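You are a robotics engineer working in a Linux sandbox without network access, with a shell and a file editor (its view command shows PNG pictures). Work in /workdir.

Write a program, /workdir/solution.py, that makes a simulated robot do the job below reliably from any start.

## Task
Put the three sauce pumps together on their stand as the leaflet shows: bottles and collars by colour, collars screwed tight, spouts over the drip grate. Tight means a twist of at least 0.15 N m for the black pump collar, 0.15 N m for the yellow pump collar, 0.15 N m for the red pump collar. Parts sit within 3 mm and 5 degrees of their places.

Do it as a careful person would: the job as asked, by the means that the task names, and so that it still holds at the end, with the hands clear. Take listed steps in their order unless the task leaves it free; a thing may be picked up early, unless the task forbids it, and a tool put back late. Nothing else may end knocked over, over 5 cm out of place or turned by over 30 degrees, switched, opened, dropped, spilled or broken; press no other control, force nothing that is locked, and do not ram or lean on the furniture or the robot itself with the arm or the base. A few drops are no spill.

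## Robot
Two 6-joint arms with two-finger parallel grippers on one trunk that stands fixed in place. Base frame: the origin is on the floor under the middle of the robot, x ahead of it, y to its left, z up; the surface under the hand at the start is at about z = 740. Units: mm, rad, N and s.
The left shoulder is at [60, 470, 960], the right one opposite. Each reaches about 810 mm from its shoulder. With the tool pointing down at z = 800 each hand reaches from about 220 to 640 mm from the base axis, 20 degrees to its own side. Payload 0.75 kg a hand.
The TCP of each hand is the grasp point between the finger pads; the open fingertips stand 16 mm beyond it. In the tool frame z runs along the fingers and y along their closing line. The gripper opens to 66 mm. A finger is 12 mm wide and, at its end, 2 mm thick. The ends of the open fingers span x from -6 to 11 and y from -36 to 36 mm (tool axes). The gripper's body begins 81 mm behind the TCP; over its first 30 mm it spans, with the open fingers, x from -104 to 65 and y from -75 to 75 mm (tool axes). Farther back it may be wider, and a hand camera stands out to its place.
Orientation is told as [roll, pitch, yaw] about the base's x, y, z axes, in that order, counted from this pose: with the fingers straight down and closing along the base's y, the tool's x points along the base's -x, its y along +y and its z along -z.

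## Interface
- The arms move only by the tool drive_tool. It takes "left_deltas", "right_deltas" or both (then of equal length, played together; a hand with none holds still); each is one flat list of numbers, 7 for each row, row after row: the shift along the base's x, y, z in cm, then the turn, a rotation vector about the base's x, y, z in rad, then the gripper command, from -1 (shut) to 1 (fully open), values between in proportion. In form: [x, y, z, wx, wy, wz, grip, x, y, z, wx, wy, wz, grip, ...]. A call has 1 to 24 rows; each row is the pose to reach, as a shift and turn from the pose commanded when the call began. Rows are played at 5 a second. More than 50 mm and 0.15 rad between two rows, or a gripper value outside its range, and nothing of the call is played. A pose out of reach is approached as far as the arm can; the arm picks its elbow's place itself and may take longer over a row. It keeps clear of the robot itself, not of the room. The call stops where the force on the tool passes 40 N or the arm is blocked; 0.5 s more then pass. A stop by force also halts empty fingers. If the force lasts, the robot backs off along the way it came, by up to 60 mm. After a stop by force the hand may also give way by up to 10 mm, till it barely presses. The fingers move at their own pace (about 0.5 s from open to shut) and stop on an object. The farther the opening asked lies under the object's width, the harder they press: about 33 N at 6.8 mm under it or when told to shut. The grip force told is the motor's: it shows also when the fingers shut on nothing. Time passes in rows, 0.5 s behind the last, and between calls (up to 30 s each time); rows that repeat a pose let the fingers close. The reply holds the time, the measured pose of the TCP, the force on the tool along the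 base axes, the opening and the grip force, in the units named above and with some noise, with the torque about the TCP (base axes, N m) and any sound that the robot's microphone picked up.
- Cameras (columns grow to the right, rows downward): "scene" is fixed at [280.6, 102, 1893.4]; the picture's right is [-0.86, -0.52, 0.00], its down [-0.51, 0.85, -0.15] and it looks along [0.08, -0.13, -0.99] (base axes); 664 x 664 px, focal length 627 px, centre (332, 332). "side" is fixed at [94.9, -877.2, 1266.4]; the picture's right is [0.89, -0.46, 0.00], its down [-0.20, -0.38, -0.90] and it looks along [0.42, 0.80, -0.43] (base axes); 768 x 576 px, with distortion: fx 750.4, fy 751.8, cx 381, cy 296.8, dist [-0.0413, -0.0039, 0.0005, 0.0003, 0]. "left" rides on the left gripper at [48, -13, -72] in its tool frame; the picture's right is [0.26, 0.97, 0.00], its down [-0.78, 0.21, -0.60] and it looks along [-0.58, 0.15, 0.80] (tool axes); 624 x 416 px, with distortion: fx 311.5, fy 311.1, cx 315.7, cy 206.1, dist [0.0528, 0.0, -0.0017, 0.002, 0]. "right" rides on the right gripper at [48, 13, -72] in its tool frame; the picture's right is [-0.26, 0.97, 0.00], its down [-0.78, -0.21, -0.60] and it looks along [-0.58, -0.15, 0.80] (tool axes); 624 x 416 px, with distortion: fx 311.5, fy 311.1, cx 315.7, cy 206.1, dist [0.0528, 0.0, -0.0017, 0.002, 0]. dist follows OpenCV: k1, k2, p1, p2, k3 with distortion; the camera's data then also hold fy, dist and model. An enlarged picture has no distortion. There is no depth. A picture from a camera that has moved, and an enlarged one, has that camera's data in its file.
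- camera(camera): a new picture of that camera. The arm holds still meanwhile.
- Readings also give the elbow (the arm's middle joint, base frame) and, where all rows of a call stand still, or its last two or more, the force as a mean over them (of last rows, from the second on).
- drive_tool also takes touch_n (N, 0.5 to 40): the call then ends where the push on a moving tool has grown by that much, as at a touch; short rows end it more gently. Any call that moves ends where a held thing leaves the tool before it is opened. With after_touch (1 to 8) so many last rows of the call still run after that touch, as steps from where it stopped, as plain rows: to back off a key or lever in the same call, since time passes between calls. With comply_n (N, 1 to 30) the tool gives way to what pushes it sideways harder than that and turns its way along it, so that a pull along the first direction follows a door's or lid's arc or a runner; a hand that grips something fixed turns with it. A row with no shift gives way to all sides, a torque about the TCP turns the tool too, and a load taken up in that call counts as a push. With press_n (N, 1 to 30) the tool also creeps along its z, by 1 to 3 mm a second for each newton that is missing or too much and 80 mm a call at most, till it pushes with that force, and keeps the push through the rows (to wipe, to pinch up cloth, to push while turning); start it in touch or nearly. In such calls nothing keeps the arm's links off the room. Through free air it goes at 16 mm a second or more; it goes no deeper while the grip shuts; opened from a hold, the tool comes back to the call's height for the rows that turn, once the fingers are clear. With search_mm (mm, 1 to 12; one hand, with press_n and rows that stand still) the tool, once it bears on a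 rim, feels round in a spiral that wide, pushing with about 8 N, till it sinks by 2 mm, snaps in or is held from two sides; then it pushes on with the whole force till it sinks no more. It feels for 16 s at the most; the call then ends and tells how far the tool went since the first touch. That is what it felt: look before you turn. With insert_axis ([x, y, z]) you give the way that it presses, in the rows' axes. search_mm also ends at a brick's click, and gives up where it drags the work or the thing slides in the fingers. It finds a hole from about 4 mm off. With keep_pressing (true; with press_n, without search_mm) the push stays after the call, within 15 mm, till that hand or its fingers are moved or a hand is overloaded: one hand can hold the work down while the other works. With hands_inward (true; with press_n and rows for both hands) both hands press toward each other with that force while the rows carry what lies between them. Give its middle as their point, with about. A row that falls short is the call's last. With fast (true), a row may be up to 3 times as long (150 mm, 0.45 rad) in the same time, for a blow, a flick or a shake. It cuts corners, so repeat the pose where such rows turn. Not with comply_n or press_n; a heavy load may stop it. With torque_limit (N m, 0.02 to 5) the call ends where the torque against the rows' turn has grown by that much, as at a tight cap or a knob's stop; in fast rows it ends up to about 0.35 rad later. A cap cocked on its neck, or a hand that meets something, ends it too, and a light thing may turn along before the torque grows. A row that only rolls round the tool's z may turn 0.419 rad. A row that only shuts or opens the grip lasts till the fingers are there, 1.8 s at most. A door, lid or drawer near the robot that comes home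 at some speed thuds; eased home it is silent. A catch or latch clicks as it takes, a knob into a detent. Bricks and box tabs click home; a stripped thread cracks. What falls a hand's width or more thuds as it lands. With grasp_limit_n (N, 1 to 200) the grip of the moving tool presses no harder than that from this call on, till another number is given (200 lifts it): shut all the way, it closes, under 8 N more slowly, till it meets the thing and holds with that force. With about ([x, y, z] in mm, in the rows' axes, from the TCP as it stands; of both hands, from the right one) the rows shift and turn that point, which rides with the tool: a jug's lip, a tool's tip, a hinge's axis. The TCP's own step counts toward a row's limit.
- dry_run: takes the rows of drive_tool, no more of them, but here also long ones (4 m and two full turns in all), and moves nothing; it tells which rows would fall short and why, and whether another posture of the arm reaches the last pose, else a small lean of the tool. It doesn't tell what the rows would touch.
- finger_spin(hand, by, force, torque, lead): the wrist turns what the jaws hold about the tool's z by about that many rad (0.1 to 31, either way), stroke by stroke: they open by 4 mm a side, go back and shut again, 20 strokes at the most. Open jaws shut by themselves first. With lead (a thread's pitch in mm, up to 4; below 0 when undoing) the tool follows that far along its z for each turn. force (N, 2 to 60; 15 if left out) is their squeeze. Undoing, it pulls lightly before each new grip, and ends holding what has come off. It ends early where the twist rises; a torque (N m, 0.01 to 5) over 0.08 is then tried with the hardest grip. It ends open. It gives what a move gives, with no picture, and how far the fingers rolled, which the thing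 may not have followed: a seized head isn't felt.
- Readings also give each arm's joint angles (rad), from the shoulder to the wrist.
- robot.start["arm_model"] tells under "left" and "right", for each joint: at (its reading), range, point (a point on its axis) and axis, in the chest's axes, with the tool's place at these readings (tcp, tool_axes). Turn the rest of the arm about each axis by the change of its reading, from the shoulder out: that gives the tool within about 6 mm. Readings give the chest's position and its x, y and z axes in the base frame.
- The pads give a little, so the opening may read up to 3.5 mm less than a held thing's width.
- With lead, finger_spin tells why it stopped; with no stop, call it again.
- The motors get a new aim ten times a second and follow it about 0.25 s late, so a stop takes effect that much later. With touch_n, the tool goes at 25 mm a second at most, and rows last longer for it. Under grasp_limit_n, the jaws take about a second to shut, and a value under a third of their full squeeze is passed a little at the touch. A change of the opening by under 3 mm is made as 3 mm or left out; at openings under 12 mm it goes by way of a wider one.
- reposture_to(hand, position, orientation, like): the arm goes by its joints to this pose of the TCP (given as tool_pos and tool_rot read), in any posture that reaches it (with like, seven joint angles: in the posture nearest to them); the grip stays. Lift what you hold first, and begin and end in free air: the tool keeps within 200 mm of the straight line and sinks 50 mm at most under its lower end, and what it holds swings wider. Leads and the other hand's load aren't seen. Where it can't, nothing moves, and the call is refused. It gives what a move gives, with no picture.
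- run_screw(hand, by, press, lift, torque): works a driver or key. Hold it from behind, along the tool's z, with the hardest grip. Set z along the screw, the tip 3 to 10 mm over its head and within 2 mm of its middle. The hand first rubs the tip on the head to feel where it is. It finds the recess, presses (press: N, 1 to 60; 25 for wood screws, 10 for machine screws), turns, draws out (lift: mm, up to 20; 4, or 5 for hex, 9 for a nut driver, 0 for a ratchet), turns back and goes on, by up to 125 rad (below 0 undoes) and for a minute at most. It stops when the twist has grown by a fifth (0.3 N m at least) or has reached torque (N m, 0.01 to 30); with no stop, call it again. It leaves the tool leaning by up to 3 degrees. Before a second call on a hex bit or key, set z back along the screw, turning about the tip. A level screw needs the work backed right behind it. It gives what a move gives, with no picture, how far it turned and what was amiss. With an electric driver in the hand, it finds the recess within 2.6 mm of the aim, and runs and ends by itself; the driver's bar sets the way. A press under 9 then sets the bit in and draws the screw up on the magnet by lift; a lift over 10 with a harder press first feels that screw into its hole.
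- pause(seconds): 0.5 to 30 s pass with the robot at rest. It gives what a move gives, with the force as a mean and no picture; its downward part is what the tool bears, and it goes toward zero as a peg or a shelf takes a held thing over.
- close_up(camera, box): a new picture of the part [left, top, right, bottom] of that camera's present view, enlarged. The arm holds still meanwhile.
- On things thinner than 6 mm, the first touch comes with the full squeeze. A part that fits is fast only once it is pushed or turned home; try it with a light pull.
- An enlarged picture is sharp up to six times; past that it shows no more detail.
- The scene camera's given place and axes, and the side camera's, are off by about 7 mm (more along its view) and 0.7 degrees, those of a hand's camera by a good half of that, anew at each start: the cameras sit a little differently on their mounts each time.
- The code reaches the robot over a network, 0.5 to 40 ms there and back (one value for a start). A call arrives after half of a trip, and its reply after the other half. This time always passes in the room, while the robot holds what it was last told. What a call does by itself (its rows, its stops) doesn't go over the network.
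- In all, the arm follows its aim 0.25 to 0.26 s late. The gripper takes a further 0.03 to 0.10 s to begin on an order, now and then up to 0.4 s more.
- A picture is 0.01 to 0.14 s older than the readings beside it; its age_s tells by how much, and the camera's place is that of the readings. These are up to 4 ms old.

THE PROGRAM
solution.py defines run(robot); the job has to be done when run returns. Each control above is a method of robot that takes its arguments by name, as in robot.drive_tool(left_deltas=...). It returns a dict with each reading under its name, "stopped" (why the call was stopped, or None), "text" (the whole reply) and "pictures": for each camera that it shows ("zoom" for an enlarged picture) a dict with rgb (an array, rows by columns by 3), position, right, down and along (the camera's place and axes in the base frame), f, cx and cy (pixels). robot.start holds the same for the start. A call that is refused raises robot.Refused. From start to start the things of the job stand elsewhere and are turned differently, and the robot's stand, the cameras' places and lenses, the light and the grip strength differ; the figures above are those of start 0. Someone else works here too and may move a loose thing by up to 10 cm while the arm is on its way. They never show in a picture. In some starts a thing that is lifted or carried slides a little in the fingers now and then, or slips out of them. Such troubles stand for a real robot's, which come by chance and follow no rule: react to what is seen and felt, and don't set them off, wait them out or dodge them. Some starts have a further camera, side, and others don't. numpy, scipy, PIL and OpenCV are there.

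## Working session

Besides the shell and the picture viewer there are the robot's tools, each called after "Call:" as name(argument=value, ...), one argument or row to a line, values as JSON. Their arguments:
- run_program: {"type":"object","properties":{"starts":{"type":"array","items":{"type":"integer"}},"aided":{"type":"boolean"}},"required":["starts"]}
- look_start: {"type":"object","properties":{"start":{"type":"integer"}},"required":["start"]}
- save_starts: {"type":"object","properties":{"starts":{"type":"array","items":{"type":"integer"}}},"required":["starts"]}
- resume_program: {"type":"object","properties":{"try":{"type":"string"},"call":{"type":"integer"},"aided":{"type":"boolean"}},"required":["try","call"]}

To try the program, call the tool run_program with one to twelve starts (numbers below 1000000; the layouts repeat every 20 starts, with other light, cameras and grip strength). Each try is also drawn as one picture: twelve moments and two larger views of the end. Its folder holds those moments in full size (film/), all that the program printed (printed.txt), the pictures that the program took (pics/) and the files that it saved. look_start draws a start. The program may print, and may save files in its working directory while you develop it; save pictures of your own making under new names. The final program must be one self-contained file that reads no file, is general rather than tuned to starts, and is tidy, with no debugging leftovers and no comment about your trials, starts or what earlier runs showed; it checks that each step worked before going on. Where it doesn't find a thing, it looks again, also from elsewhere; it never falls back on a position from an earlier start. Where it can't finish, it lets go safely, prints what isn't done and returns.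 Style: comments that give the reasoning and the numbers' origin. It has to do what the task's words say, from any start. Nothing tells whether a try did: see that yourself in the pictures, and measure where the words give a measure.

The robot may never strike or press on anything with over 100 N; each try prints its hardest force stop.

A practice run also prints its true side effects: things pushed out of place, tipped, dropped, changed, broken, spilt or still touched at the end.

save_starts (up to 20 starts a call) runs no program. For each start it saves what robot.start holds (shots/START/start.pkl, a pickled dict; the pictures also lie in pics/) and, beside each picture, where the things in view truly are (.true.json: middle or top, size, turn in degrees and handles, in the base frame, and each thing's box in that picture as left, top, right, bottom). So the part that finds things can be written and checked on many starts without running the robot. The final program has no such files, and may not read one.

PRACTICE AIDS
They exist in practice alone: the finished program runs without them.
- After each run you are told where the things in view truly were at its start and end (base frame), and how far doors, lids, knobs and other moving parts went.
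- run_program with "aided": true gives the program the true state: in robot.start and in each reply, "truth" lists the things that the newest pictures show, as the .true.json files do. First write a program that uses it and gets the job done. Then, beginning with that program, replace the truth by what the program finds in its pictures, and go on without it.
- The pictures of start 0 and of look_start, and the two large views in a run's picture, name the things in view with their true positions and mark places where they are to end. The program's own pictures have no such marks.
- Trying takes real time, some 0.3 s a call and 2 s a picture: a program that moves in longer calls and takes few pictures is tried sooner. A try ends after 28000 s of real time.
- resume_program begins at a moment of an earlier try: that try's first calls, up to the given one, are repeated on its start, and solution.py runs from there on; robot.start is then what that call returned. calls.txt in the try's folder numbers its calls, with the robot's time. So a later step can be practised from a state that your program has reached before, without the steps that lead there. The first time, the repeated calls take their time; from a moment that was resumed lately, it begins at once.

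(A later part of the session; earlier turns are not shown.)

```bash
cd /workdir; cat src/a_geometry.py src/b_shapes.py src/b_things.py
```

```text
import contextlib
import dataclasses
import functools
import itertools

import cv2
import numpy as np
from scipy.optimize import least_squares
from scipy.spatial import ConvexHull
from scipy.spatial.transform import Rotation

cv2.setNumThreads(1)

# ---------------------------------------------------------------------------
# Poses are 4 x 4 matrices in the base frame; lengths in mm, angles in rad.
# ---------------------------------------------------------------------------

X, Y, Z = np.eye(3)
DOWN = np.diag([-1.0, 1.0, -1.0])  # the tool's axes at orientation [0, 0, 0]
TABLE = 740.0                      # height of the table top, from the robot's description
rad = np.radians
norm = np.linalg.norm


class Trouble(Exception):
    """A step did not work; the message says what was seen or felt."""


class NoWay(Trouble):
    """An arm has not been moved, because no way was clear."""


def unit(v):
    v = np.asarray(v, float)
    return v / np.maximum(norm(v, axis=-1, keepdims=True), 1e-12)


def rotation(vector):
    return cv2.Rodrigues(np.asarray(vector, float))[0]


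def rotvec(R):
    return Rotation.from_matrix(R).as_rotvec()


def rx(a):
    c, s = np.cos(a), np.sin(a)
    return np.array([[1, 0, 0], [0, c, -s], [0, s, c]])


def ry(a):
    c, s = np.cos(a), np.sin(a)
    return np.array([[c, 0, s], [0, 1, 0], [-s, 0, c]])


def rz(a):
    c, s = np.cos(a), np.sin(a)
    return np.array([[c, -s, 0], [s, c, 0], [0, 0, 1]])


def pose(p=(0, 0, 0), R=np.eye(3)):
    T = np.eye(4)
    T[:3, :3], T[:3, 3] = R, p
    return T


def inverse(T):
    return pose(-T[:3, :3].T @ T[:3, 3], T[:3, :3].T)


def apply(T, points):
    return np.asarray(points) @ T[:3, :3].T + T[:3, 3]


def shifted(T, by):
    T = T.copy()
    T[..., :3, 3] += by
    return T


def backed(T, distance):
    """A tool pose drawn back along the fingers."""
    return shifted(T, -distance * T[..., :3, 2])


def nudged(T, step):
    """T shifted by step[:3] and turned about its own origin by step[3:] (base axes)."""
    return pose(T[:3, 3] + step[:3], rotation(step[3:]) @ T[:3, :3])


def turn_about(point, R):
    return pose(point - R @ point, R)


def gap(A, B):
    """The step that takes pose A to pose B."""
    return np.r_[B[:3, 3] - A[:3, 3], rotvec(B[:3, :3] @ A[:3, :3].T)]


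def frame(z, x):
    """Axes with this z, and with x as near to the given one as can be."""
    z = unit(z)
    y = unit(np.cross(z, x))
    return np.stack([np.cross(y, z), y, z], -1)


def angle(a, b):
    return np.arccos(np.clip(unit(a) @ unit(b), -1, 1))


def heading(v):
    return np.arctan2(v[1], v[0])


def wrap(a, period=2 * np.pi):
    return (a + period / 2) % period - period / 2


# ---------------------------------------------------------------------------
# Kinematics. The lengths and ranges are those of robot.start["arm_model"].
# Joint vectors leave out the fixed third reading, and the left arm's mirrored
# joints are negated, so that one set of formulas serves both arms.
# ---------------------------------------------------------------------------

SIDE = {"left": 1, "right": -1}
MIRROR = {"left": np.array([-1, 1, 1, -1, 1, -1]), "right": np.ones(6)}
SHOULDER = {hand: np.array([60.0, 470.0 * s, 960.0]) for hand, s in SIDE.items()}
UPPER_ARM = np.array([59.55, 0.0, 300.0])
FOREARM, HAND = 300.0, 199.8
# The waist could turn farther, but past 1.95 rad the arm would meet the mast behind it.
LOWEST = np.array([-1.85, -1.815, 0.035, -3.054, -1.833, -3.054])
HIGHEST = np.array([1.85, 1.222, 3.107, 3.054, 2.199, 3.054])
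WRIST_TO_TOOL = ry(np.pi / 2)


def links(base, q):
    """The poses of the forearm (at the elbow, x along it) and of the tool, for a shoulder at base."""
    R = rz(q[0]) @ ry(q[1])
    forearm = pose(base + R @ UPPER_ARM, R @ ry(q[2] - np.pi / 2))
    R = forearm[:3, :3] @ rx(q[3]) @ ry(q[4]) @ rx(q[5])
    return forearm, pose(apply(forearm, X * FOREARM) + R[:, 0] * HAND, R @ WRIST_TO_TOOL)


def forward(base, q):
    return links(base, q)[1]


def posture(base, T):
    """The joint vectors, elbow up and wrist bent down, for tool poses; NaN out of reach."""
    wrist = T[..., :3, 3] - T[..., :3, 2] * HAND - base
    out, span, upper = norm(wrist[..., :2], axis=-1), norm(wrist, axis=-1), norm(UPPER_ARM)
    span = np.where((span > 60) & (span < upper + FOREARM - 1), span, np.nan)
    rise = np.arctan2(wrist[..., 2], out) + np.arccos((upper**2 + span**2 - FOREARM**2) / (2 * upper * span))
    pitch = np.arctan2(upper * np.sin(rise) - wrist[..., 2], out - upper * np.cos(rise))
    waist, shoulder = np.arctan2(wrist[..., 1], wrist[..., 0]), np.arctan2(UPPER_ARM[2], UPPER_ARM[0]) - rise
    along = np.stack([np.cos(waist) * np.cos(pitch), np.sin(waist) * np.cos(pitch), -np.sin(pitch)], -1)
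    across = np.stack([-np.sin(waist), np.cos(waist), 0 * waist], -1)
    M = np.stack([along, across, np.cross(along, across)], -2) @ T[..., :3, :3] @ WRIST_TO_TOOL.T
    return np.stack([waist, shoulder, pitch - shoulder + np.pi / 2, np.arctan2(M[..., 1, 0], -M[..., 2, 0]),
                     np.arccos(np.clip(M[..., 0, 0], -1, 1)), np.arctan2(M[..., 0, 1], M[..., 0, 2])], -1)


def posture_near(base, T, like):
    return like + wrap(posture(base, T) - like)


def jacobian(q, point=(0, 0, 0)):
    """How a point of the tool shifts, and how the tool turns, with each joint."""
    T = forward(0, q) @ pose(point)
    return np.column_stack([gap(T, forward(0, q + 1e-5 * d) @ pose(point)) / 1e-5 for d in np.eye(6)])


def workable(q, spare=0.08):
    """Inside the ranges, and clear of the stretched elbow and of the straight wrist,
    where small moves of the tool need large ones of the joints."""
    return (np.all((q > LOWEST + spare) & (q < HIGHEST - spare), -1)
            & (q[..., 2] > 0.36 + spare) & (q[..., 4] > 0.17 + spare))


def strain(q, spare=0.12):
    """A cost that grows toward those bounds, and with a twisted wrist."""
    twists = np.abs(q[..., [3, 5]])
    cost = (3 * np.maximum(0.85 - q[..., 2], 0) + 3 * np.maximum(0.6 - q[..., 4], 0)
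            + 2 * np.maximum(twists - 2.5, 0).sum(-1) + twists @ [0.1, 0.03])
    return np.where(workable(q, spare), cost, np.inf)


# ---------------------------------------------------------------------------
# Shapes: unions of convex solids, with the rims of holes drawn on as marks.
# One description serves for fitting to pictures and for keeping clear.
# ---------------------------------------------------------------------------

def ring(z, radius, half=(0, 0), at=(0, 0)):
    """A circle at the height z; with half sizes, a rectangle with corners of that radius."""
    turn = np.linspace(0, np.pi / 2, 5 if any(half) else 9)
    quarter = np.column_stack([np.cos(turn), np.sin(turn)]) * radius + np.maximum(np.subtract(half, radius), 0)
    flat = np.vstack([quarter, quarter[::-1] * [-1, 1], -quarter, quarter[::-1] * [1, -1]]) + at
    return np.column_stack([flat, np.full(len(flat), float(z))])


def lathe(*profile):
    """The points of a round solid, from pairs of height and radius."""
    return np.vstack([ring(z, radius) for z, radius in profile])


def slab(low, high, half, corner, at=(0, 0)):
    return np.vstack([ring(z, corner, half, at) for z in (low, high)])


def block(xs, ys, zs):
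    return np.array(list(itertools.product(xs, ys, zs)), float)


def rod(a, b, radius):
    along = np.subtract(b, a)
    return apply(pose(a, frame(along, X)), lathe((0, radius), (norm(along), radius)))


class Shape:
    def __init__(self, solids, marks=(), blur=0.15, ribbed=False, sides=1.0):
        """blur is how far (mm) highlights and rounded edges move the outline in a picture.
        A ribbed shape stands for a coil, which has no clean outline and is known by its stripes.
        sides is how much the edges along x count beside the others."""
        self.blur, self.ribbed = blur, ribbed
        self.hulls = [ConvexHull(points) for points in solids]
        self.corners = np.vstack([hull.points[hull.vertices] for hull in self.hulls])
        self.middle, self.half = (self.corners.min(0) + self.corners.max(0)) / 2, np.ptp(self.corners, axis=0) / 2
        self.radius = norm(self.corners - self.middle, axis=1).max()
        self.levers = np.array([norm(np.cross(self.corners - self.middle, axis), axis=1).max() for axis in np.eye(3)])
        planes = [np.unique(np.round(hull.equations, 5), axis=0) for hull in self.hulls]
        self.planes, self.firsts = np.vstack(planes), np.cumsum([0] + [len(p) for p in planes[:-1]])
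        # An edge is its two ends and the normals of its two faces. Marks get opposite normals,
        # which makes them count from every side.
        edges = [[a, b, Z, -Z] for loop in marks for a, b in zip(loop, np.roll(loop, -1, 0))]
        for hull in self.hulls:
            normals = hull.equations[:, :3]
            for (i, k), j in np.ndenumerate(hull.neighbors):
                if i < j and normals[i] @ normals[j] < 0.9999:
                    edges.append([*hull.points[np.delete(hull.simplices[i], k)], normals[i], normals[j]])
        self.edges = np.array(edges)
        self.sharp = (self.edges[:, 2] * self.edges[:, 3]).sum(1) < np.cos(rad(50))
        spans = self.edges[:, 1] - self.edges[:, 0]
        weights = np.where(np.abs(unit(spans)[:, 0]) > 0.98, sides, 1.0)
        self.weights = weights / np.average(weights, weights=norm(spans, axis=1))

    def skin(self):
        """Points on the surface, 2.5 mm apart (farther on large things)."""
        step = max(2.5, self.radius / 28)
        triangles = np.vstack([hull.points[hull.simplices] for hull in self.hulls])
        area = norm(np.cross(triangles[:, 1] - triangles[:, 0], triangles[:, 2] - triangles[:, 0]), axis=1) / 2
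        chance = np.random.default_rng(0)
        count = int(6 * area.sum() / step**2)
        points = np.einsum("nk,nkd->nd", chance.dirichlet([1, 1, 1], count),
                           triangles[chance.choice(len(area), count, p=area / area.sum())])
        rims = self.edges[self.sharp]
        points = np.vstack([self.corners, *np.linspace(rims[:, 0], rims[:, 1], 60), points])
        return points[np.unique(np.floor(points / step), axis=0, return_index=True)[1]]

    def core(self):
        """A few points well inside."""
        chance = np.random.default_rng(0)
        points = self.middle + self.half * chance.uniform(-1, 1, (4000, 3))
        depth = self.distance(points)
        return points[depth < 0.3 * depth.min()][:24]

    def distance(self, points):
        """How far these points lie outside (negative: inside); too small off the corners."""
        heights = points @ self.planes[:, :3].T + self.planes[:, 3]
        return np.maximum.reduceat(heights, self.firsts, axis=-1).min(-1)

    def hides(self, eye, points, grown=-0.3):
        """Whether the solids, grown by so much, stand between the eye and each point."""
        rate = (points - eye) @ self.planes[:, :3].T
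        at = (grown - self.planes[:, :3] @ eye - self.planes[:, 3]) / np.where(rate == 0, 1e-9, rate)
        enter = np.maximum.reduceat(np.where(rate < 0, at, 0), self.firsts, axis=1)
        leave = np.minimum.reduceat(np.where(rate < 0, 1, at), self.firsts, axis=1)
        return (enter < np.minimum(leave, 1)).any(1)

    def showing(self, eye):
        """The running length, as seen from there, of the edges that face the eye or bound the shape."""
        a, b, first, second = self.edges.transpose(1, 0, 2)
        sight = unit(eye - a)
        facing = (first * sight).sum(1) > 0, (second * sight).sum(1) > 0
        return np.cumsum(self.weights * norm(np.cross(b - a, sight), axis=1) * ((facing[0] != facing[1]) | (self.sharp & facing[0])))

    def outline(self, eye, count):
        """Points and directions of the edges that show from there, evenly spread as seen."""
        a, b, ends = self.edges[:, 0], self.edges[:, 1], self.showing(eye)
        at = (np.arange(count) + 0.5) * ends[-1] / count
        which = np.searchsorted(ends, at)
        starts = np.r_[0, ends][which]
        along = (b - a)[which]
        points = a[which] + along * ((at - starts) / (ends[which] - starts))[:, None]
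        seen = ~self.hides(eye, points)
        return points[seen], unit(along[seen])


def lowest(shape, T):
    return (T[..., 2, None, :3] * shape.corners).sum(-1).min(-1) + T[..., 2, 3]


def clearance(moving, obstacles, enough=10.0, floor=TABLE):
    """The least gap between two lists of shapes with poses, or to the table; at most enough."""
    least, radii = enough, np.array([other.radius for other, _ in obstacles])
    middles = np.reshape([place[:3, :3] @ other.middle + place[:3, 3] for other, place in obstacles], (-1, 3))
    for shape, T in moving:
        least = min(least, (shape.corners @ T[2, :3]).min() + T[2, 3] - floor)
        back = inverse(T)
        beyond = norm(np.maximum(np.abs(apply(back, middles) - shape.middle) - shape.half, 0), axis=1) - radii
        for other, place in itertools.compress(obstacles, beyond < max(least, 0)):
            into = back @ place
            pairs = (shape, other, into), (other, shape, inverse(into))
            if all(np.all(np.abs(apply(M, b.middle) - a.middle) < a.half + np.abs(M[:3, :3]) @ b.half + least) for a, b, M in pairs):
                for a, b, M in pairs:
                    points = apply(M, b.skin)
                    points = points[np.all(np.abs(points - a.middle) < a.half + max(least, 0), axis=1)]
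                    least = min(least, a.distance(points).min(initial=least))
    return least


# The hand in its tool frame, as measured in pictures of it: a finger, which tapers to its tip,
# and the slide's housing with the camera, the block opposite that, and the wrist.
TIP = np.array([2.0, 0.0, 16.0])
_tip, _root = block((-5, 9), (0, 2.5), [16]), block((-24, 31), (7, 31), [-62])
_edges = [np.vstack([_tip + (_root - _tip) * share for share in (0, 0.12, 0.3, 0.55, 1)]) * [1, s, 1] for s in (1, -1)]
FINGERS = [Shape([points]) for points in _edges]
PALM = Shape([block((-35, 37), (-76, 76), (-112, -62)), block((36, 68), (-28, 28), (-110, -74)),
              block((-112, -35), (-33, 33), (-140, -82)), block((-45, 45), (-40, 40), (-235, -112))])
ARM_TUBE = Shape([block((-30, FOREARM + 30), (-38, 38), (-35, 35))])
TRUNK = Shape([block((-300, 180), (-610, 610), (780, 845))])  # the platform that carries the arms, with 12 mm to spare


def fingers(T, opening):
    return [(finger, shifted(T, T[:3, 1] * s * opening / 2)) for finger, s in zip(FINGERS, (1, -1))]


def gripper(T, opening):
    return [*fingers(T, opening), (PALM, T)]


def may_fit(tools, openings, obstacles, least):
    """A quick sieve for many tool poses: whether points on the hand's edges keep that gap."""
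    sides = np.repeat([Y / 2, -Y / 2, 0 * Y], [*map(len, _edges), len(PALM.corners)], 0)
    points = (np.vstack([*_edges, PALM.corners]) + openings[:, None, None] * sides) @ tools[:, :3, :3].transpose(0, 2, 1) + tools[:, None, :3, 3]
    good = points[..., 2].min(1) >= TABLE + least
    for shape, T in obstacles:
        near = np.flatnonzero(good & (norm(tools[:, :3, 3] - apply(T, shape.middle), axis=1) < shape.radius + 190))
        local = apply(inverse(T), points[near])
        rows, columns = np.nonzero(np.all(np.abs(local - shape.middle) < shape.half + least, -1))
        good[near[rows[shape.distance(local[rows, columns]) < least]]] = False
    return good


# ---------------------------------------------------------------------------
# The things of the job, with the sizes measured in enlarged pictures of them.
# Each has its origin under its middle, and z up as it stands when fitted.
# ---------------------------------------------------------------------------

ROUND = [rz(a) @ Y for a in np.arange(36) * np.pi / 18]  # closing lines across something round


class Kind:
    """symmetry is how often the shape repeats in a turn about z (0: it is round).
    A rest is a direction of the thing that may point up as it lies about; odd rests are rarer.
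    The first rests, flat in number, are those on the bare table.
    A grip is a point, the closing lines through it, the width there, how far the fingertips
    go beyond the point, and a cost. Odd grips only serve to lay a thing down better.
    seat is the height of the fitted thing over the table, mouth how far above that it meets
    the opening that it goes into, and entry how deep it must be in before it is let go.
    The landmark is the part of the shape whose edges are trusted in a close look, the token a
    part that the thing it goes into cannot be mistaken for, and the body what fingers meet."""

    def __init__(self, name, shape, symmetry, rests, odd_rests=(), grips=(), odd_grips=(), flat=1, seat=0.0, mouth=0.0, entry=0.0,
                 landmark=None, token=None, body=None):
        self.name, self.shape, self.symmetry, self.rests, self.odd_rests = name, shape, symmetry, rests, odd_rests
        self.landmark, self.token, self.body = landmark or shape, token or shape, body or shape
        self.grips, self.odd_grips = grips, odd_grips
        self.flat, self.seat, self.mouth, self.entry = flat, seat, mouth, entry

    @functools.cache
    def grasps(self, odd=False):
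        """The tool's poses in the thing's frame, pointed in steps of 10 degrees about each closing
        line, and for each of them the width and the cost. Those are left out in which the
        hand would meet another part of the thing first."""
        poses, numbers, own = [], [], [(self.body, np.eye(4))]
        for point, lines, width, depth, cost in [*self.grips, *self.odd_grips * odd]:
            for a in np.arange(36) * np.pi / 18:
                for y in lines:
                    R = frame(y, Z if abs(y[2]) < 0.9 else Y)[:, [1, 2, 0]] @ ry(a)
                    T = pose(point + R @ (Z * depth - TIP), R)
                    if self.symmetry or lines is not ROUND or y is lines[0]:  # else it is the same all round
                        free = clearance(gripper(T, width + 1), own, 0, -np.inf) >= 0
                    if free:
                        poses.append(T)
                        numbers.append((width, cost))
        return np.array(poses), *np.transpose(numbers)

    def turns(self, free=False):
        """The turns about z that leave it as it is; if free, any."""
        count = 18 if free or not self.symmetry else self.symmetry
        turns = np.array([pose(R=rz(2 * np.pi * k / count)) for k in range(count)])
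        if self.shape.ribbed:  # a spring may also go in end for end
            return np.vstack([turns, turns @ pose(2 * self.shape.middle, rx(np.pi))])
        return turns


def by_rim(radius, z, thickness, depth, cost):
    """Grips all round a disc, with the fingers on its two faces."""
    return [(line * radius + Z * z, [Z, -Z], thickness, depth, cost) for line in ROUND[::2]]


def leaning(*degrees):
    return [ry(rad(d)) @ Z for d in degrees]


POCKETS = {"black": (-85, 28.5), "yellow": (0, 28.5), "red": (85, 28.5)}  # as on the leaflet and the labels
PLATE, BLOCK_TOP, GUTTER_Y, NECK_TOP = 6.0, 34.0, -43.5, 108.0
PITCH, THREAD = 3.0, 6.0  # a collar laid on its neck goes down 6 mm in two turns

# The plate and the gutter's frame are bright metal, whose highlights shift their edges.
_block = slab(PLATE, BLOCK_TOP, (128, 37), 5, (0, 28.5))
_pockets = [ring(BLOCK_TOP, 4.7, (28, 28), at) for at in POCKETS.values()]
_frame = [block((-114.5, 114.5), (GUTTER_Y + 19 * s, GUTTER_Y + 21.5 * s), (PLATE, 10)) for s in (1, -1)]
_frame += [block((112 * s, 114.5 * s), (GUTTER_Y - 19, GUTTER_Y + 19), (PLATE, 10)) for s in (1, -1)]
_walls = [block((-128, 128), ys, (PLATE, BLOCK_TOP)) for ys in ((-8.5, 0.5), (56.5, 65.5))]
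_walls += [block(xs, (0, 57), (PLATE, BLOCK_TOP)) for xs in ((-128, -113), (-57, -28), (28, 57), (113, 128))]
_plate = block((-130, 130), (-67, 67), (0, PLATE))
STAND = Kind("stand", Shape([_plate, _block, *_frame], _pockets), 1, [Z],
             grips=[((x, y, z), [X, -X], 29, 4, (z - 24) / 10 + abs(y - 28.5) / 50)
                    for x in (-42.5, 42.5) for y in (17, 28.5, 40) for z in (24, 28)],
             landmark=Shape([_block], _pockets), body=Shape([_plate, *_walls, *_frame]))

# The gutter's long edges fit anywhere along its length; only its ends tell where it is.
_gutter = functools.partial(Shape, [np.vstack([ring(0, 2, (110.1, 17.1)), slab(1, 16, (111, 18), 3), ring(17, 2, (110.1, 17.1))])],
                            [ring(17, 1.5, (108.4, 15.4))], blur=0.4)
GUTTER = Kind("gutter", _gutter(), 2, [Z], [Y],
              [((0, 0, 13), [Y, -Y], 36, 3.5, 0)],
              [((x, 0, z), lines, width, 2.5, 0.5 + abs(x) / 50) for x in (-35, 0, 35)
               for z, lines, width in ((13, [Y, -Y], 36), (4, [Y, -Y], 36), (8.5, [Z, -Z], 17))],
              seat=PLATE, mouth=4, entry=3.5, landmark=_gutter(sides=0.3), token=_gutter(sides=0))

_knob, _holes = slab(3, 21, (12, 4), 1.2), [ring(3, 6, at=(28 * k, 0)) for k in (-3, -2, -1, 1, 2, 3)]
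GRATE = Kind("grate", Shape([slab(0, 3, (107, 14), 3), _knob], _holes), 2, [Z], [(0, 0.87, -0.5), (0, 0.42, 0.9)],
             [((0, 0, 13), [Y, -Y], 10, 5, 0)], [((0, 0, 14), [X, -X], 24, 3, 0.5)],
             seat=PLATE + 12, mouth=5, entry=3, token=Shape([_knob], _holes))

BOTTLE = Kind("bottle", Shape(
    [np.vstack([ring(0, 6.5, (25, 25)), slab(2.5, 81.5, (27.5, 27.5), 8), ring(84.5, 8, (22, 22))]),
     lathe((82, 14.5), (102, 14.5))], [ring(102, 10.75)]), 4, [Z, X],
    [rz(a) @ up for up in leaning(10) for a in np.arange(8) * np.pi / 4] + leaning(84, 96),
    [((0, 0, 68), [X, Y, -X, -Y], 55, 6, 0), ((0, 0, 94), ROUND, 29, 5, 0.6)],
    [((0, 0, z), [X, Y, -X, -Y], 55, 4, 0.5) for z in (30, 50, 74)], flat=2, seat=PLATE, mouth=28, entry=12)

_flange, _bore = lathe((90, 13.5), (93, 13.5)), [ring(93, 6.65)]
FLANGE = Shape([_flange], _bore)
BARREL = Kind("barrel", Shape([lathe((0, 4), (50, 4)), lathe((50, 4), (56, 10), (90, 10)), _flange], _bore),
              0, leaning(86, 0, 55, 120), leaning(25, 40, 70, 103, 135, 150, 180),
              [((0, 0, z), ROUND, 20, 4.5, (76 - z) / 30) for z in (66, 71, 76)] + [((0, 0, 91.5), ROUND, 27, 7, 0.5)],
              [((0, 0, z), ROUND, 8, 2, 0.5 + (42 - z) / 40) for z in (15, 30, 42)] + [((0, 0, z), ROUND, 20, 1.5, 0.5) for z in (61, 72)]
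              + by_rim(12.5, 91.5, 3, 1.3, 2),
              seat=NECK_TOP - 90, mouth=90, entry=55)

SPRING = Kind("spring", Shape([lathe((0, 4.5), (0.5, 5.5), (1.5, 6), (20.5, 6), (21.5, 5.5), (22, 4.5))], ribbed=True), 0, [Z, X],
              leaning(45), [((0, 0, z), ROUND, 12, depth, cost) for z in (5.5, 16.5) for depth, cost in ((3.5, 0), (1, 0.4))],
              [((0, 0, 11), [Z, -Z], 22, 2, 0.5), ((0, 0, 11), ROUND, 12, 1, 0.3)], flat=2, seat=NECK_TOP + 3 - 33, mouth=33, entry=5,
              landmark=Shape([lathe((0, 5.4), (0.6, 6), (21.4, 6), (22, 5.4))], [ring(0, 4.7), ring(22, 4.7)], blur=0.3))

COLLAR = Kind("collar", Shape([lathe((0, 18.6), (17, 18.6)), lathe((17, 9.7), (24, 9.7))],
                              [ring(24, 6.5), ring(0, 15)]), 0, [Z], [X, -Z, *leaning(15)],
              [((0, 0, 10), ROUND, 37.2, 5, 0)], [((0, 0, 21), ROUND, 19.4, 2, 0.5)], seat=NECK_TOP + 3 - 14, mouth=14, entry=7)

# The spout points along -y, as it does on the stand.
_stem, _cap = lathe((0, 4.8), (1.2, 6), (45.3, 6)), lathe((45.3, 11.8), (46.5, 13), (58.8, 13), (60, 11.8))
_spout = [rod((0, -10, 52.3), (0, -62, 52.3), 3.4), rod((0, -62, 52.3), (0, -69.4, 43.4), 3.4)]
CAP, SPOUT = Shape([_cap], blur=0.25), Shape(_spout, blur=0.25)
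HEAD = Kind("head", Shape([_stem, _cap, *_spout], blur=0.25), 1, [(1, 0.15, 0.15), (-1, 0.15, 0.15), Z],
            [d for d in itertools.product((-1, 0, 1), repeat=3) if any(d)],
            [((0, 0, 53), [rz(rad(a)) @ x for a in (0, -15, 15, -30, 30) for x in (X, -X)], 26, 5, 0)]
            + [((0, 0, z), ROUND, 12, 3.5, 0.3 + (34 - z) / 30) for z in (22, 26, 30, 34)]
            + [((0, y, 52.3), [rx(np.pi / 2) @ line for line in ROUND], 6.8, 3, 0.9) for y in (-28, -42)],
            by_rim(10, 52.6, 14.7, 2.5, 0.7),
            flat=2, seat=SPRING.seat + 22, mouth=21, entry=6)

LONG = GUTTER, GRATE

BOARD = Kind("board", Shape([slab(0, 8, (160, 135), 14.5)]), 2, [Z])

_rails = ((90, 15, 38, 4.3), (20, 15, 30, 6.4), (-109, 12.5, 12, 6.4))  # x, half width, top, holes' radius
RACK = Kind("rack", Shape(
    [slab(0, 8, (160, 135), 14.5)] + [block((x - w, x + w), (-115, 115), (8, top)) for x, w, top, _ in _rails],
    [ring(top, r, at=(x, y)) for x, _, top, r in _rails for y in (-85, 0, 85)]), 1, [Z])

# An A3 sheet that leans back at 60 degrees on a prop; the origin is the middle of its foot.
LEAFLET = Kind("leaflet", Shape([np.vstack([block((0, 220), (-220, 220), [0]), block([149], (-220, 220), [257])])]), 1, [Z])
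```

```bash
cd /workdir; cat src/d_arm.py src/f_world.py
```

```text
# ---------------------------------------------------------------------------
# Moving an arm
# ---------------------------------------------------------------------------

OPEN, EMPTY = 66.0, 0.6  # the widest opening, and the most that fingers shut on nothing read
TRACE = []


class Arm:
    """One arm. Poses given to it and told by it are true ones: the calibration supplies the
    offsets between the motors' readings and the links, and the place of the hand's camera.
    What error is left is put down to the shoulder's place, and corrected at each close look."""

    def __init__(self, robot, hand):
        self.robot, self.hand = robot, hand
        self.base = self.base_at_stand = SHOULDER[hand]
        self.offsets = np.zeros(6)
        self.read(robot.start)
        self.lag = np.zeros(6)  # command minus reading, joint by joint,
        self.sure = 0           # and for how many more calls that may be trusted
        self.way = np.zeros(6)  # the side to which each joint's play is taken up
        self.opening = OPEN     # the opening asked for
        self.load = None        # the thing in the fingers,
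        self.grasp = None       # the tool's pose in its frame,
        self.held = 0.0         # and the opening read on it
        self.lens = Picture.of(robot.start["pictures"][hand], told_pose(robot.start["pictures"][hand]))
        self.told_mount = inverse(forward(self.base, self.motors)) @ self.lens.T
        self.mount = self.told_mount
        self.aim = np.zeros(6), np.eye(3)  # a posture, and the turn that its last picture needed

    def read(self, reply):
        """The tool's place is told more finely than the joints, so the two are merged."""
        hand = self.hand
        q = np.array(reply[hand + "_joint angles"], float)[[0, 1, 3, 4, 5, 6]] * MIRROR[hand]
        told = pose(reply[hand + "_tool_pos"], Rotation.from_euler("xyz", reply[hand + "_tool_rot"]).as_matrix() @ DOWN)
        self.motors = self.motors_for(told, q)
        self.width = reply[hand + "_width"]
        self.reply = reply

    def motors_for(self, told, q):
        weight = np.r_[[10.0] * 3, [1000.0] * 3]  # one over the steps of 0.1 mm and 1 mrad
        A = np.vstack([jacobian(q) * weight[:, None], 300 * np.eye(6)])
        b = np.r_[gap(forward(SHOULDER[self.hand], q), told) * weight, np.zeros(6)]
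        return q + np.linalg.lstsq(A, b, rcond=None)[0]

    @property
    def q(self):
        return self.motors + self.offsets

    @property
    def tool(self):
        return forward(self.base, self.q)

    @property
    def carried(self):
        return self.tool @ inverse(self.grasp)

    def body(self, q=None, opening=None):
        """The shapes and poses of the forearm, the gripper and its load."""
        forearm, tool = links(self.base, self.q if q is None else q)
        load = [(self.load.shape, tool @ inverse(self.grasp))] if self.load else []
        return [(ARM_TUBE, forearm), *gripper(tool, self.width if opening is None else opening), *load]

    def play(self, q):
        """By how much the command leads a joint that has moved backward and forward, as measured
        with small steps in many postures. The shoulder's share grows with the reach that it bears."""
        reach = norm(apply(forward(0, q), Z * -100)[:2])
        return np.array([[-3, -5 - 0.081 * reach, -12.5, -2, -4, -2.5], [3, 5.5 - 0.0195 * reach, 0, 2.5, 1, 3]]) / 1000

    def commands(self, path):
        """The motor commands that take the links through these joint vectors. A row that taking
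        up the play would make too long (50 mm, 0.15 rad) is split."""
        lag, before, out = self.lag, self.q, [self.motors + self.lag]
        for q in path:
            back, ahead = self.play(q)
            # A step of under 1.5 mrad does not call for all of the play to be taken up.
            share = np.clip(np.abs(q - before) / 0.0015, 0, 1) ** 2
            lag = lag + share * (np.where(q > before, ahead, back) - lag)
            command, before = q - self.offsets + lag, q
            step = gap(forward(0, out[-1]), forward(0, command))
            out += list(np.linspace(out[-1], command, 2 + int(max(norm(step[:3]) / 47, norm(step[3:]) / 0.14)))[1:])
        return out[1:]

    def rows(self, commands):
        start = forward(0, self.motors + self.lag)
        steps = [gap(start, forward(0, q)) for q in commands]
        return [float(v) for step in steps for v in (*step[:3] / 10, *step[3:], np.clip(2 * self.opening / OPEN - 1, -1, 1))]

    def played(self, reply, last_command):
        """Book a call. Where it ended early, the command rests about where the arm does."""
        self.read(reply)
        if reply["stopped"] or "out of reach" in reply["text"] or np.abs(last_command - self.motors).max() > 0.15:
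            self.lag, self.sure = np.zeros(6), 0
        else:
            self.lag, self.sure = last_command - self.motors, max(self.sure - 1, 0)

    def make_sure(self):
        """Rows count from the command, which no reading tells, and so their small errors add up.
        A move to a given pose fixes it. In free air only."""
        if not self.sure:
            command = self.motors + self.lag
            told = forward(SHOULDER[self.hand], command)
            with contextlib.suppress(self.robot.Refused):
                reply = self.robot.reposture_to(hand=self.hand, position=told[:3, 3].tolist(),
                                                orientation=Rotation.from_matrix(told[:3, :3] @ DOWN).as_euler("xyz").tolist(),
                                                like=np.insert(self.motors * MIRROR[self.hand], 2, 0).tolist())
                self.sure = 30
                note("  resync", self.hand, np.subtract(reply[self.hand + "_tool_pos"], self.reply[self.hand + "_tool_pos"]), self.lag * 1000)
                self.played(reply, command)

    def drive(self, commands, opening=None, **options):
        """Play motor commands in calls of up to 24 rows."""
        self.opening = self.opening if opening is None else opening
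        for first in range(0, len(commands), 24):
            part = commands[first:first + 24]
            reply = self.robot.drive_tool(**{self.hand + "_deltas": self.rows(part)}, **options)
            self.played(reply, part[-1])
            self.heed(reply)

    def heed(self, reply):
        if self.load and self.width < self.held - 2.5:
            self.held = self.width
            raise Trouble(f"the {self.load.name} has slipped: the fingers are at {self.width} mm")
        if reply["stopped"] or "out of reach" in reply["text"]:
            raise Trouble(reply["stopped"] or f"the {self.hand} arm fell short")

    def spaced(self, corners, pace=1.0):
        """Joint vectors along these corners, spaced for rows: at most 38 mm and 0.11 rad, which
        leaves room under the limits for the play to be taken up, and with shorter steps at both
        ends so that the soft arm does not swing."""
        dense = [self.q]
        for q in corners:
            dense += list(np.linspace(dense[-1], q, 2 + int(np.abs(q - dense[-1]).max() / 0.1))[1:])
        tools = [forward(0, q) for q in dense]
        length = [0.0]
        for i in range(1, len(dense)):
            step = gap(tools[i - 1], tools[i])
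            length.append(length[-1] + 1e-9 + max(norm(step[:3]) / 38, norm(step[3:]) / 0.11,
                                                  np.abs(dense[i] - dense[i - 1]).max() / 0.22) / pace)
        total = length[-1]
        if total < 0.4:
            return [dense[-1]]
        middle = np.linspace(0, total, 1 + int(np.ceil(total)))
        at = np.r_[middle[1] * 0.35, middle[1:-1], total - middle[1] * 0.35, total]
        return list(np.column_stack([np.interp(at, length, column) for column in np.transpose(dense)]))

    def follow(self, corners, pace=1.0, opening=None, **options):
        path = [self.q, *self.spaced(corners, pace)]
        self.way = np.sign(path[-1] - path[-2]) * (np.abs(path[-1] - path[-2]) > 0.001)
        self.drive(self.commands(path[1:]), opening, **options)

    def line(self, T, start=None):
        """Joint vectors along the straight way to T; None where the arm cannot follow it."""
        q = self.q if start is None else start
        origin = forward(self.base, q)
        step = gap(origin, T)
        count = 1 + int(max(norm(step[:3]) / 15, norm(step[3:]) / 0.1))
        path = []
        for i in range(1, count + 1):
            before, q = q, posture_near(self.base, nudged(origin, step * i / count), q)
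            if not workable(q, -0.03) or np.abs(q - before).max() > 0.6:
                return None
            path.append(q)
        return path

    def straight(self, T, pace=1.0, opening=None, **options):
        path = self.line(T)
        if path is None:
            raise Trouble(f"the {self.hand} arm cannot go straight to {np.round(T[:3, 3])}")
        self.follow(path, pace, opening, **options)

    def nudge(self, step, rows=1):
        """Move the command by a small step, leaving the play as it is taken up."""
        command = self.motors + self.lag
        self.drive(self.reached(0, [nudged(forward(0, command), step * k / rows) for k in range(1, rows + 1)], command))

    def wiggle(self, shifts):
        """Go through these small shifts from where the tool is, a row for each."""
        self.way = np.zeros(6)
        self.drive(self.commands(self.reached(self.base, [shifted(self.tool, shift) for shift in shifts], self.q)))

    def reached(self, base, tools, like):
        path = posture_near(base, np.array(tools), like)
        if np.isnan(path).any():
            raise Trouble(f"the {self.hand} arm is at the end of its reach")
        return list(path)

    def relax(self):
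        """Put the command in the middle of the play. The arm stays where it is; but at the play's
        edge it would press on, and would sag by a centimetre as soon as it was shaken."""
        self.way = np.zeros(6)
        self.drive([self.motors + self.play(self.q).mean(0)])

    def rise(self, height):
        """Up by the shoulder alone, which the arm can do even at the end of its reach."""
        self.follow([self.q - np.eye(6)[1] * height / norm((self.tool[:3, 3] - self.base)[:2])], pace=0.4)

    def roll(self, to):
        """Turn the last joint alone, for which a row may be 0.419 rad long."""
        command, by = self.motors + self.lag, to - self.q[5]
        self.drive([command + np.eye(6)[5] * a for a in np.linspace(0, by, 2 + int(abs(by) / 0.4))[1:]])

    @property
    def pressing(self):
        """How far (mm) the command leads the tool beyond the joints' play; each mm presses with about 2 N."""
        return jacobian(self.q)[:3] @ (self.lag - np.clip(self.lag, *self.play(self.q)))

    @property
    def borne(self):
        return self.reply[self.hand + "_wrist_force"][2]

    def inch(self, shift, point, way, stride):
        """A small step of a point of the tool: this shift, and a stride along the way. Turning
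        the shoulder or the elbow back jolts the tool, so the stride is varied to avoid that.
        A joint that must turn back has most of its play taken up first."""
        weight = np.r_[1, 1, 1, 100, 100, 100]
        J = jacobian(self.q, point) * weight[:, None]
        strides = stride * np.array([1, 1.3, 0.7, 1.6, 2])
        steps = (shift + np.outer(strides, np.r_[way, 0, 0, 0])) * weight @ np.linalg.solve(J.T @ J + 10 * np.eye(6), J.T).T
        turnings = (np.sign(steps) != self.way) & (np.abs(steps) * norm(J, axis=0) > 0.2)
        best = (turnings @ [0, 3, 1, 0, 0, 0]).argmin()
        step, turning, (back, ahead) = steps[best], turnings[best], self.play(self.q)
        change = step + turning * 0.85 * (np.where(step > 0, ahead, back) - self.lag)
        self.way = np.where(turning, np.sign(step), self.way)
        rows = 1 + int(norm(J @ change) / 12)
        self.drive(list(self.motors + self.lag + np.linspace(0, 1, rows + 1)[1:, None] * change))

    def close_in(self, T, point=(0, 0, 0), way=-Z, stride=2.5, touch=0.0):
        """Inch along a way till the tool is at T, steering a point of it onto the line that leads there.
        Each call is carried out to about 0.4 mm, anew every time, so only part of a miss is corrected.
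        It ends early where something holds the tool back, and tells how far was left to go. The play
        is uncertain by 4 mm, so that is heeded sooner in the last stretch (touch), where it is expected.
        Near its base the arm is stiff, and the force tells sooner; friction reads as up to 7 N of it."""
        limit = 7 + np.clip(self.pressing @ way, 0, 8)
        for step in range(60):
            miss = gap(self.tool @ pose(point), T @ pose(point))
            left = miss[:3] @ way
            TRACE.append(np.r_[-miss, self.q, self.lag, self.way, self.borne, self.pressing @ way])
            if left < 0.7 or self.pressing @ way > (3 if left < touch else limit) or (step and self.borne > 14):
                break
            aside, turn = miss[:3] - left * way, miss[3:] * np.clip(norm(miss[3:]) / 0.015, 0, 0.7)
            self.inch(np.r_[aside * np.clip(norm(aside) / 1.5, 0.5, 0.85), turn], point, way, min(left, stride))
        return left

    def grip(self, opening, **options):
        self.drive([self.motors + self.lag], opening, **options)

    def picture(self, centre=None, half=None):
        """The hand camera's whole view, or an enlargement that shows half (mm) about a point."""
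        self.lens.T = self.tool @ self.mount
        shot = self.robot.close_up(camera=self.hand, box=self.lens.box(centre, half))["pictures"]["zoom"]
        # The arm creeps a little between calls; the picture's own pose tells where it was.
        motors = self.motors_for(told_pose(shot) @ inverse(self.told_mount), self.motors)
        self.lag, self.motors = self.lag + self.motors - motors, motors
        picture = Picture.of(shot, self.tool @ self.mount, fingers(self.tool, self.width))
        picture.motors, picture.hand = motors, self.hand
        return picture


def follow_together(moves):
    """Both arms go through their joint vectors at once; moves maps each arm to its corners."""
    plans = {arm: arm.commands(arm.spaced(corners)) for arm, corners in moves.items()}
    count = max(map(len, plans.values())) + 1
    plans = {arm: plan + plan[-1:] * (count - len(plan)) for arm, plan in plans.items()}
    for first in range(0, count, 24):
        parts = {arm: plan[first:first + 24] for arm, plan in plans.items()}
        reply = next(iter(moves)).robot.drive_tool(**{arm.hand + "_deltas": arm.rows(part) for arm, part in parts.items()})
        for arm, part in parts.items():
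            arm.played(reply, part[-1])
        for arm in parts:
            arm.heed(reply)


def parked(hand):
    """Folded and turned outward, where the arm hides nothing on the table from the scene camera."""
    return np.array([1.3 * SIDE[hand], -0.4, 1.95, 0.0, 1.59, 0.0])


# ---------------------------------------------------------------------------
< truncated lines 282-298 >
...e}" if self.colour else kind.name
        self.T = None       # its pose; None while it is not found
        self.lost = False   # its pose is in doubt, and kept only to steer clear of
        self.guesses = []   # other poses that the picture would allow
        self.score = 0.0    # how well the scene camera's picture fits; 0 if the pose is not from there
        self.pump = None    # the colour of the pump that it is part of
        self.fitted = False
        self.done = False   # a fitted collar is yet to be screwed down, and a head to be turned
        self.turned = 0.0   # by how much it has been screwed

    @property
    def middle(self):
        return apply(self.T, self.shape.middle)

    def lose(self):
        """It is to be sought anew, first within the 10 cm or so that it may have been moved."""
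        self.zone = np.clip(self.middle[:2] + [[-130], [130]], *EVERYWHERE)
        self.lost, self.fitted, self.done = True, False, False

    def loose_at(self, T):
        self.T, self.guesses, self.score, self.fitted, self.done = T, [T], 0.0, False, False


def levelled(kind, T):
    """A lying round thing's turn about its own axis is chosen so that its x is level."""
    level = np.cross(Z, T[:3, 2])
    return T if kind.symmetry or norm(level) < 0.3 else pose(T[:3, 3], frame(T[:3, 2], level))


@contextlib.contextmanager
def supposing(thing, T):
    """For planning: as if a thing lay at T, or with None, were gone."""
    real, thing.T = thing.T, T
    try:
        yield
    finally:
        thing.T = real


class World:
    def __init__(self, scene, leaflet):
        self.scene = scene
        self.leaflet, self.stand = Thing(LEAFLET, "any", None), Thing(STAND, "any", MIDDLE)
        self.rack, self.board = Thing(RACK, "wood", RIGHT), Thing(BOARD, "wood", LEFT)
        self.leaflet.T = leaflet
        self.parts = [Thing(GUTTER, "black", LEFT), Thing(GRATE, "grey", LEFT),
                      *[Thing(kind, colour, LEFT) for kind in (BOTTLE, COLLAR) for colour in POCKETS],
                      *[Thing(kind, tint, RIGHT) for kind, tint in ((BARREL, "grey"), (HEAD, "any"), (SPRING, "any")) for _ in POCKETS]]
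        self.things = [self.leaflet, self.stand, self.rack, self.board, *self.parts]
        self.view = None   # the table as the last survey showed it,
        self.stood = None  # and the stand's pose then
        self.front = None  # a pose on the table's front edge, with x onto the table
        self.doubted = []  # kinds and places at which a close look has not found them

    def shapes(self, *but):
        return [(thing.shape, thing.T) for thing in self.things if thing.T is not None and thing not in but]

    def fitted(self, kind, pump=None):
        return next((part for part in self.parts if part.fitted and part.kind is kind and part.pump == pump), None)

    def seat(self, kind, pump):
        return self.stand.T @ pose([*POCKETS.get(pump, (0, GUTTER_Y)), kind.seat])

    def doubts(self, kind, point):
        return sum(each is kind and norm((place - point)[:2]) < 12 for each, place in self.doubted)

    def in_sight(self, point):
        surveyed = np.all((point[..., :2] > EVERYWHERE[0] + 25) & (point[..., :2] < EVERYWHERE[1] - 25), -1)
        return surveyed & self.scene.whole.inside(self.scene.whole.pixels(point), 45)

    def in_rack(self, T):
        """Whether a thing stands in one of the rack's holes, which go down to its board."""
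        if self.rack.T is None or abs(T[2, 2]) < 0.98:
            return False
        holes = apply(self.rack.T, [(x, y, 0) for x, *_ in _rails for y in (-85, 0, 85)])
        return norm((holes - T[:3, 3])[:, :2], axis=1).min() < 9

    def rested(self, thing, T, eye):
        """One picture does not tell the height: T slid along the line of sight to the lowest
        place where the thing is clear of the table and of what is fixed on it."""
        ray = apply(T, thing.shape.middle) - eye
        ray = ray / ray[2]
        T = shifted(T, ray * (TABLE - lowest(thing.shape, T)))
        if thing not in self.parts:
            return T
        if thing.kind in (BARREL, HEAD, SPRING) and self.in_rack(T):
            return shifted(T, ray * 8)
        fixed = self.shapes(self.leaflet, *[part for part in self.parts if not part.fitted])
        for lift in range(0, 170, 2):
            there = shifted(T, ray * lift)
            depth = -clearance([(thing.shape, there)], fixed, 0)
            # What cuts a little into a wall lies beside it, not on top of it.
            if depth < 1.2 or (depth < 4 and any(clearance([(thing.shape, shifted(there, 3 * way))], fixed, 0) > -1.2
                                                 for way in (X, Y, -X, -Y))):
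                return there
        return T

    def judged(self, view, thing, T):
        """How well a pose explains the picture's edges and colours; 0.35 and more is good."""
        part = view.around(apply(T, thing.shape.middle), thing.shape.radius + 8)
        off_colour = 1 - part.tinted(thing.tint, part.pixels(apply(T, thing.shape.core))).mean()
        return part.evidence(thing.shape, T, self.shapes(thing)) - 0.4 * off_colour

    def refined(self, view, thing, T):
        tilt = 0.001 if thing not in self.parts else 0.02 if thing.shape.radius > 100 else 0.18
        spread = freedom([2.5, 2.5, 0.01], [tilt, tilt, min(4 / thing.shape.radius, 0.6)])
        return self.rested(thing, fit(thing.shape, self.rested(thing, T, view.eye), [view], spread, self.shapes(thing)), view.eye)

    def find_front(self, view):
        """The table's front edge: the first straight line before the boards with a step in colour along
        most of its length. (The joints of the floor's tiles make stronger ones farther out.)"""
        boards = np.array([thing.T[:3, 3] for thing in (self.board, self.rack)])
        turns = heading(boards[0] - boards[1]) - np.pi / 2 + np.arange(-0.15, 0.15, 0.005)
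        lines = np.array([[pose(boards.mean(0) - rz(a) @ X * out, rz(a)) for a in turns] for out in range(170, 260, 2)])
        sides = block((-2.5, 2.5), np.arange(-440, 440, 10), [0]).reshape(2, -1, 3)
        u, v = np.clip(view.pixels([apply(T, sides) for T in np.concatenate(lines)]), 0, view.size - 1).astype(int).T
        colours = np.log(view.rgb[v, u] + 25.0)
        steps = np.percentile(norm(colours[:, 0] - colours[:, 1], axis=-1), 30, axis=0).reshape(len(lines), -1)
        first = np.argmax(steps.max(1) > min(0.17, steps.max() / 2))
        self.front = np.concatenate(lines[first:first + 4])[steps[first:first + 4].argmax()]

    def account(self, views):
        """Tell the views which edges belong to what has been found, or to the floor."""
        for view in views:
            view.known = self.shapes(self.leaflet, *self.parts)
            view.covered = self.shapes(self.stand, self.rack, self.board) + [(FLOOR, self.front)] * (self.front is not None) + view.blockers

    def spots(self, view, thing, zone, rests):
        """The likeliest places in a rectangle, best first."""
        counts = np.ceil((zone[1] - zone[0]) / (300 if thing.shape.radius > 60 else 200)).astype(int)
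        cell, found = (zone[1] - zone[0]) / counts, []
        for index in np.ndindex(*counts):
            found += spot(view, thing.kind, thing.tint, rests, zone[0] + cell * np.add(index, 0.5), cell.max() / 2, 6)
        return [T for _, T in sorted(found, key=lambda f: -f[0])]

    def fresh(self, view, thing, poses):
        """Those of the poses that are not on a thing found, a place doubted twice, or one just given."""
        places = []
        for T in poses:
            middle, core = apply(T, thing.shape.middle), apply(T, thing.shape.core)
            if self.doubts(thing.kind, middle) < 2 and all(norm((middle - place)[:2]) > 12 for place in places):
                beneath = view.on_plane(view.pixels(core), Z * (TABLE - 20))
                if hidden(beneath, view.eye, view.covered).mean() < 0.3:
                    places.append(middle)
                    yield T

    def find(self, views, things, zone, rests, enough):
        """Give these like things the best places in the zone, one after the other."""
        fine, rough = views[0], views[int(things[0].shape.radius > 60)]
        self.account(views)
        spots = self.spots(rough, things[0], zone, rests)
        for thing in things:
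            kind = thing.kind
            guesses = [self.refined(fine, thing, T) for T in itertools.islice(self.fresh(fine, thing, spots), 3)]
            scores = [self.judged(fine, thing, T) for T in guesses]
            if max(scores, default=0) < 0.6 * enough:
                return
            guesses, scores = [guesses[np.argmax(scores)]], [max(scores)]
            if thing in self.parts:
                # The place is sure sooner than the way it lies, so the other ways are tried there.
                ways = spot(rough, kind, thing.tint, [*kind.rests, *kind.odd_rests * int(scores[0] < 0.55)],
                            apply(guesses[0], kind.shape.middle)[:2], min(0.6 * kind.shape.radius + 4, 36), 1)
                guesses += [self.refined(fine, thing, T) for _, T in sorted(ways, key=lambda f: -f[0])[:5]]
                scores += [self.judged(fine, thing, T) for T in guesses[1:]]
            if max(scores) < enough:
                return
            thing.score, thing.guesses = max(scores), [guesses[k] for k in np.argsort(scores)[::-1] if scores[k] > 0.6 * max(scores)]
            thing.T = levelled(kind, thing.guesses[0])
            if self.front is None and self.board.T is not None and self.rack.T is not None:
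                self.find_front(views[1])
            self.account(views)

    def seek(self, views, things):
        for everywhere, odd, enough in ((False, False, 0.3), (False, True, 0.25), (True, False, 0.3), (True, True, 0.2)):
            for _, group in itertools.groupby(things, lambda thing: (thing.kind, thing.tint)):
                lost = [thing for thing in group if thing.T is None]
                if lost:
                    zones, kind = np.vstack([thing.zone for thing in lost]), lost[0].kind
                    self.find(views, lost, EVERYWHERE if everywhere else np.array([zones.min(0), zones.max(0)]),
                              [*kind.rests, *kind.odd_rests * odd], enough if kind.odd_rests else 0.2)

    def low_middle(self, thing):
        """A wrong way of lying makes the scene camera put a thing too high; this is halfway down from there."""
        eye = self.scene.whole.eye
        return thing.middle - (eye - thing.middle) / (eye - thing.middle)[2] * (lowest(thing.shape, thing.T) - TABLE) / 2

    def identify(self, thing, pictures, others):
        """How well, and in which pose, a loose thing fits close pictures from different sides. Besides
        the scene camera's guesses, all its ways of lying are tried in each picture. Lying flat on
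        its support is the favoured explanation; any other must explain a seventh more."""
        kind, shape, fits = thing.kind, thing.shape, []
        starts = [(T, self.scene.whole.eye) for T in thing.guesses]
        for picture in pictures:
            place = picture.on_plane(picture.pixels(self.low_middle(thing)), Z * (TABLE + shape.half.min() + 5))[:2]
            view = from_above([picture], place - shape.radius - 80, place + shape.radius + 80, 2.0 if shape.radius < 60 else 1.0)
            ways = sorted(spot(view, kind, "any", [*kind.rests, *kind.odd_rests], place, 20 + min(shape.radius / 2, 20), 1), key=lambda way: -way[0])
            starts += [(self.rested(thing, T, picture.eye), picture.eye) for _, T in ways[:5]]
        for guess, eye in starts:
            # A guess is least sure along the line of sight that it comes from.
            loose = looseness(kind, guess, 0, 4 if shape.radius > 100 else 6, 0.3)
            loose[:3, :3] = frame(apply(guess, shape.middle) - eye, X) * [3.5, 3.5, 6]
            flat = freedom([3.5, 3.5, 1.5], [0.003, 0.003, min(5 / shape.radius, 0.3)])
            for spread, favour in [(loose, 0.87), (flat, 1.0)][:1 + (np.abs(guess[2, :3]).max() > 0.999)]:
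                score, T = matched(kind, guess, pictures, spread, others)
                fits.append((favour * score, T, spread, favour))
        twins = [part.middle for part in self.parts if part.fitted and part.kind is kind]
        fits = [(f[0] * all(norm(apply(f[1], shape.middle) - twin) > 12 for twin in twins), *f[1:]) for f in fits]
        # The best few are fitted once more, with the edges that show in their new poses.
        for _, guess, spread, favour in sorted((f for f in fits if f[0] > 0), key=lambda f: -f[0])[:4]:
            score, T = matched(kind, guess, pictures, spread * 0.6, others)
            fits.append((favour * score, T, spread, favour))
        note("  identify", np.sort([f[0] for f in fits])[::-1][:8])
        return max(fits, key=lambda f: f[0])[:2]

    def tie(self, thing, T):
        """The shift that puts a pose, as a hand's camera found it, where the scene camera last showed
        the thing, and at rest; and how well it fits there."""
        spread = freedom([3, 3, 0.01], 0.001)
        there = self.rested(thing, fit(thing.shape, T, [self.view], spread, self.shapes(thing)), self.view.eye)
        return apply(there, thing.shape.middle) - apply(T, thing.shape.middle), self.judged(self.view, thing, there)

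    def survey(self, pictures, but=()):
        """Check that each thing is where it was, and seek those that are not."""
        views = [from_above(pictures, EVERYWHERE[0] - 30, EVERYWHERE[1] + 30, scale) for scale in (2.0, 1.0)]
        self.view = views[0]
        loose = [thing for thing in (self.rack, self.board, *self.parts) if not thing.fitted and thing not in but]
        for thing in loose:
            if thing.T is not None and thing.score and self.judged(views[0], thing, thing.guesses[0]) < 0.7 * thing.score:
                thing.lose()
        for thing in self.things:
            thing.T, thing.lost = None if thing.lost else thing.T, False
        self.follow_stand(views)
        self.seek(views, loose)

    def follow_stand(self, views):
        """What is fitted goes along with it."""
        stand, riders = self.stand, {part: part.T for part in self.parts if part.fitted}
        T = None if stand.T is None else self.refined(views[0], stand, stand.T)
        if T is None or self.judged(views[0], stand, T) < 0.25:
            for thing in (stand, *riders):
                thing.T = None
            self.seek(views, [stand])
            T = stand.T
        # Seen between the bottles, its place is less sure than it was; 2 mm count as no change.
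        stand.T = self.stood if T is None or (riders and norm(gap(self.stood, T) * [1, 1, 1, 0, 0, 130]) < 2) else T
        for part, before in riders.items():
            part.T = stand.T @ inverse(self.stood) @ before
        self.stood = stand.T
        if T is None:
            raise Trouble("the stand is not in sight")
```

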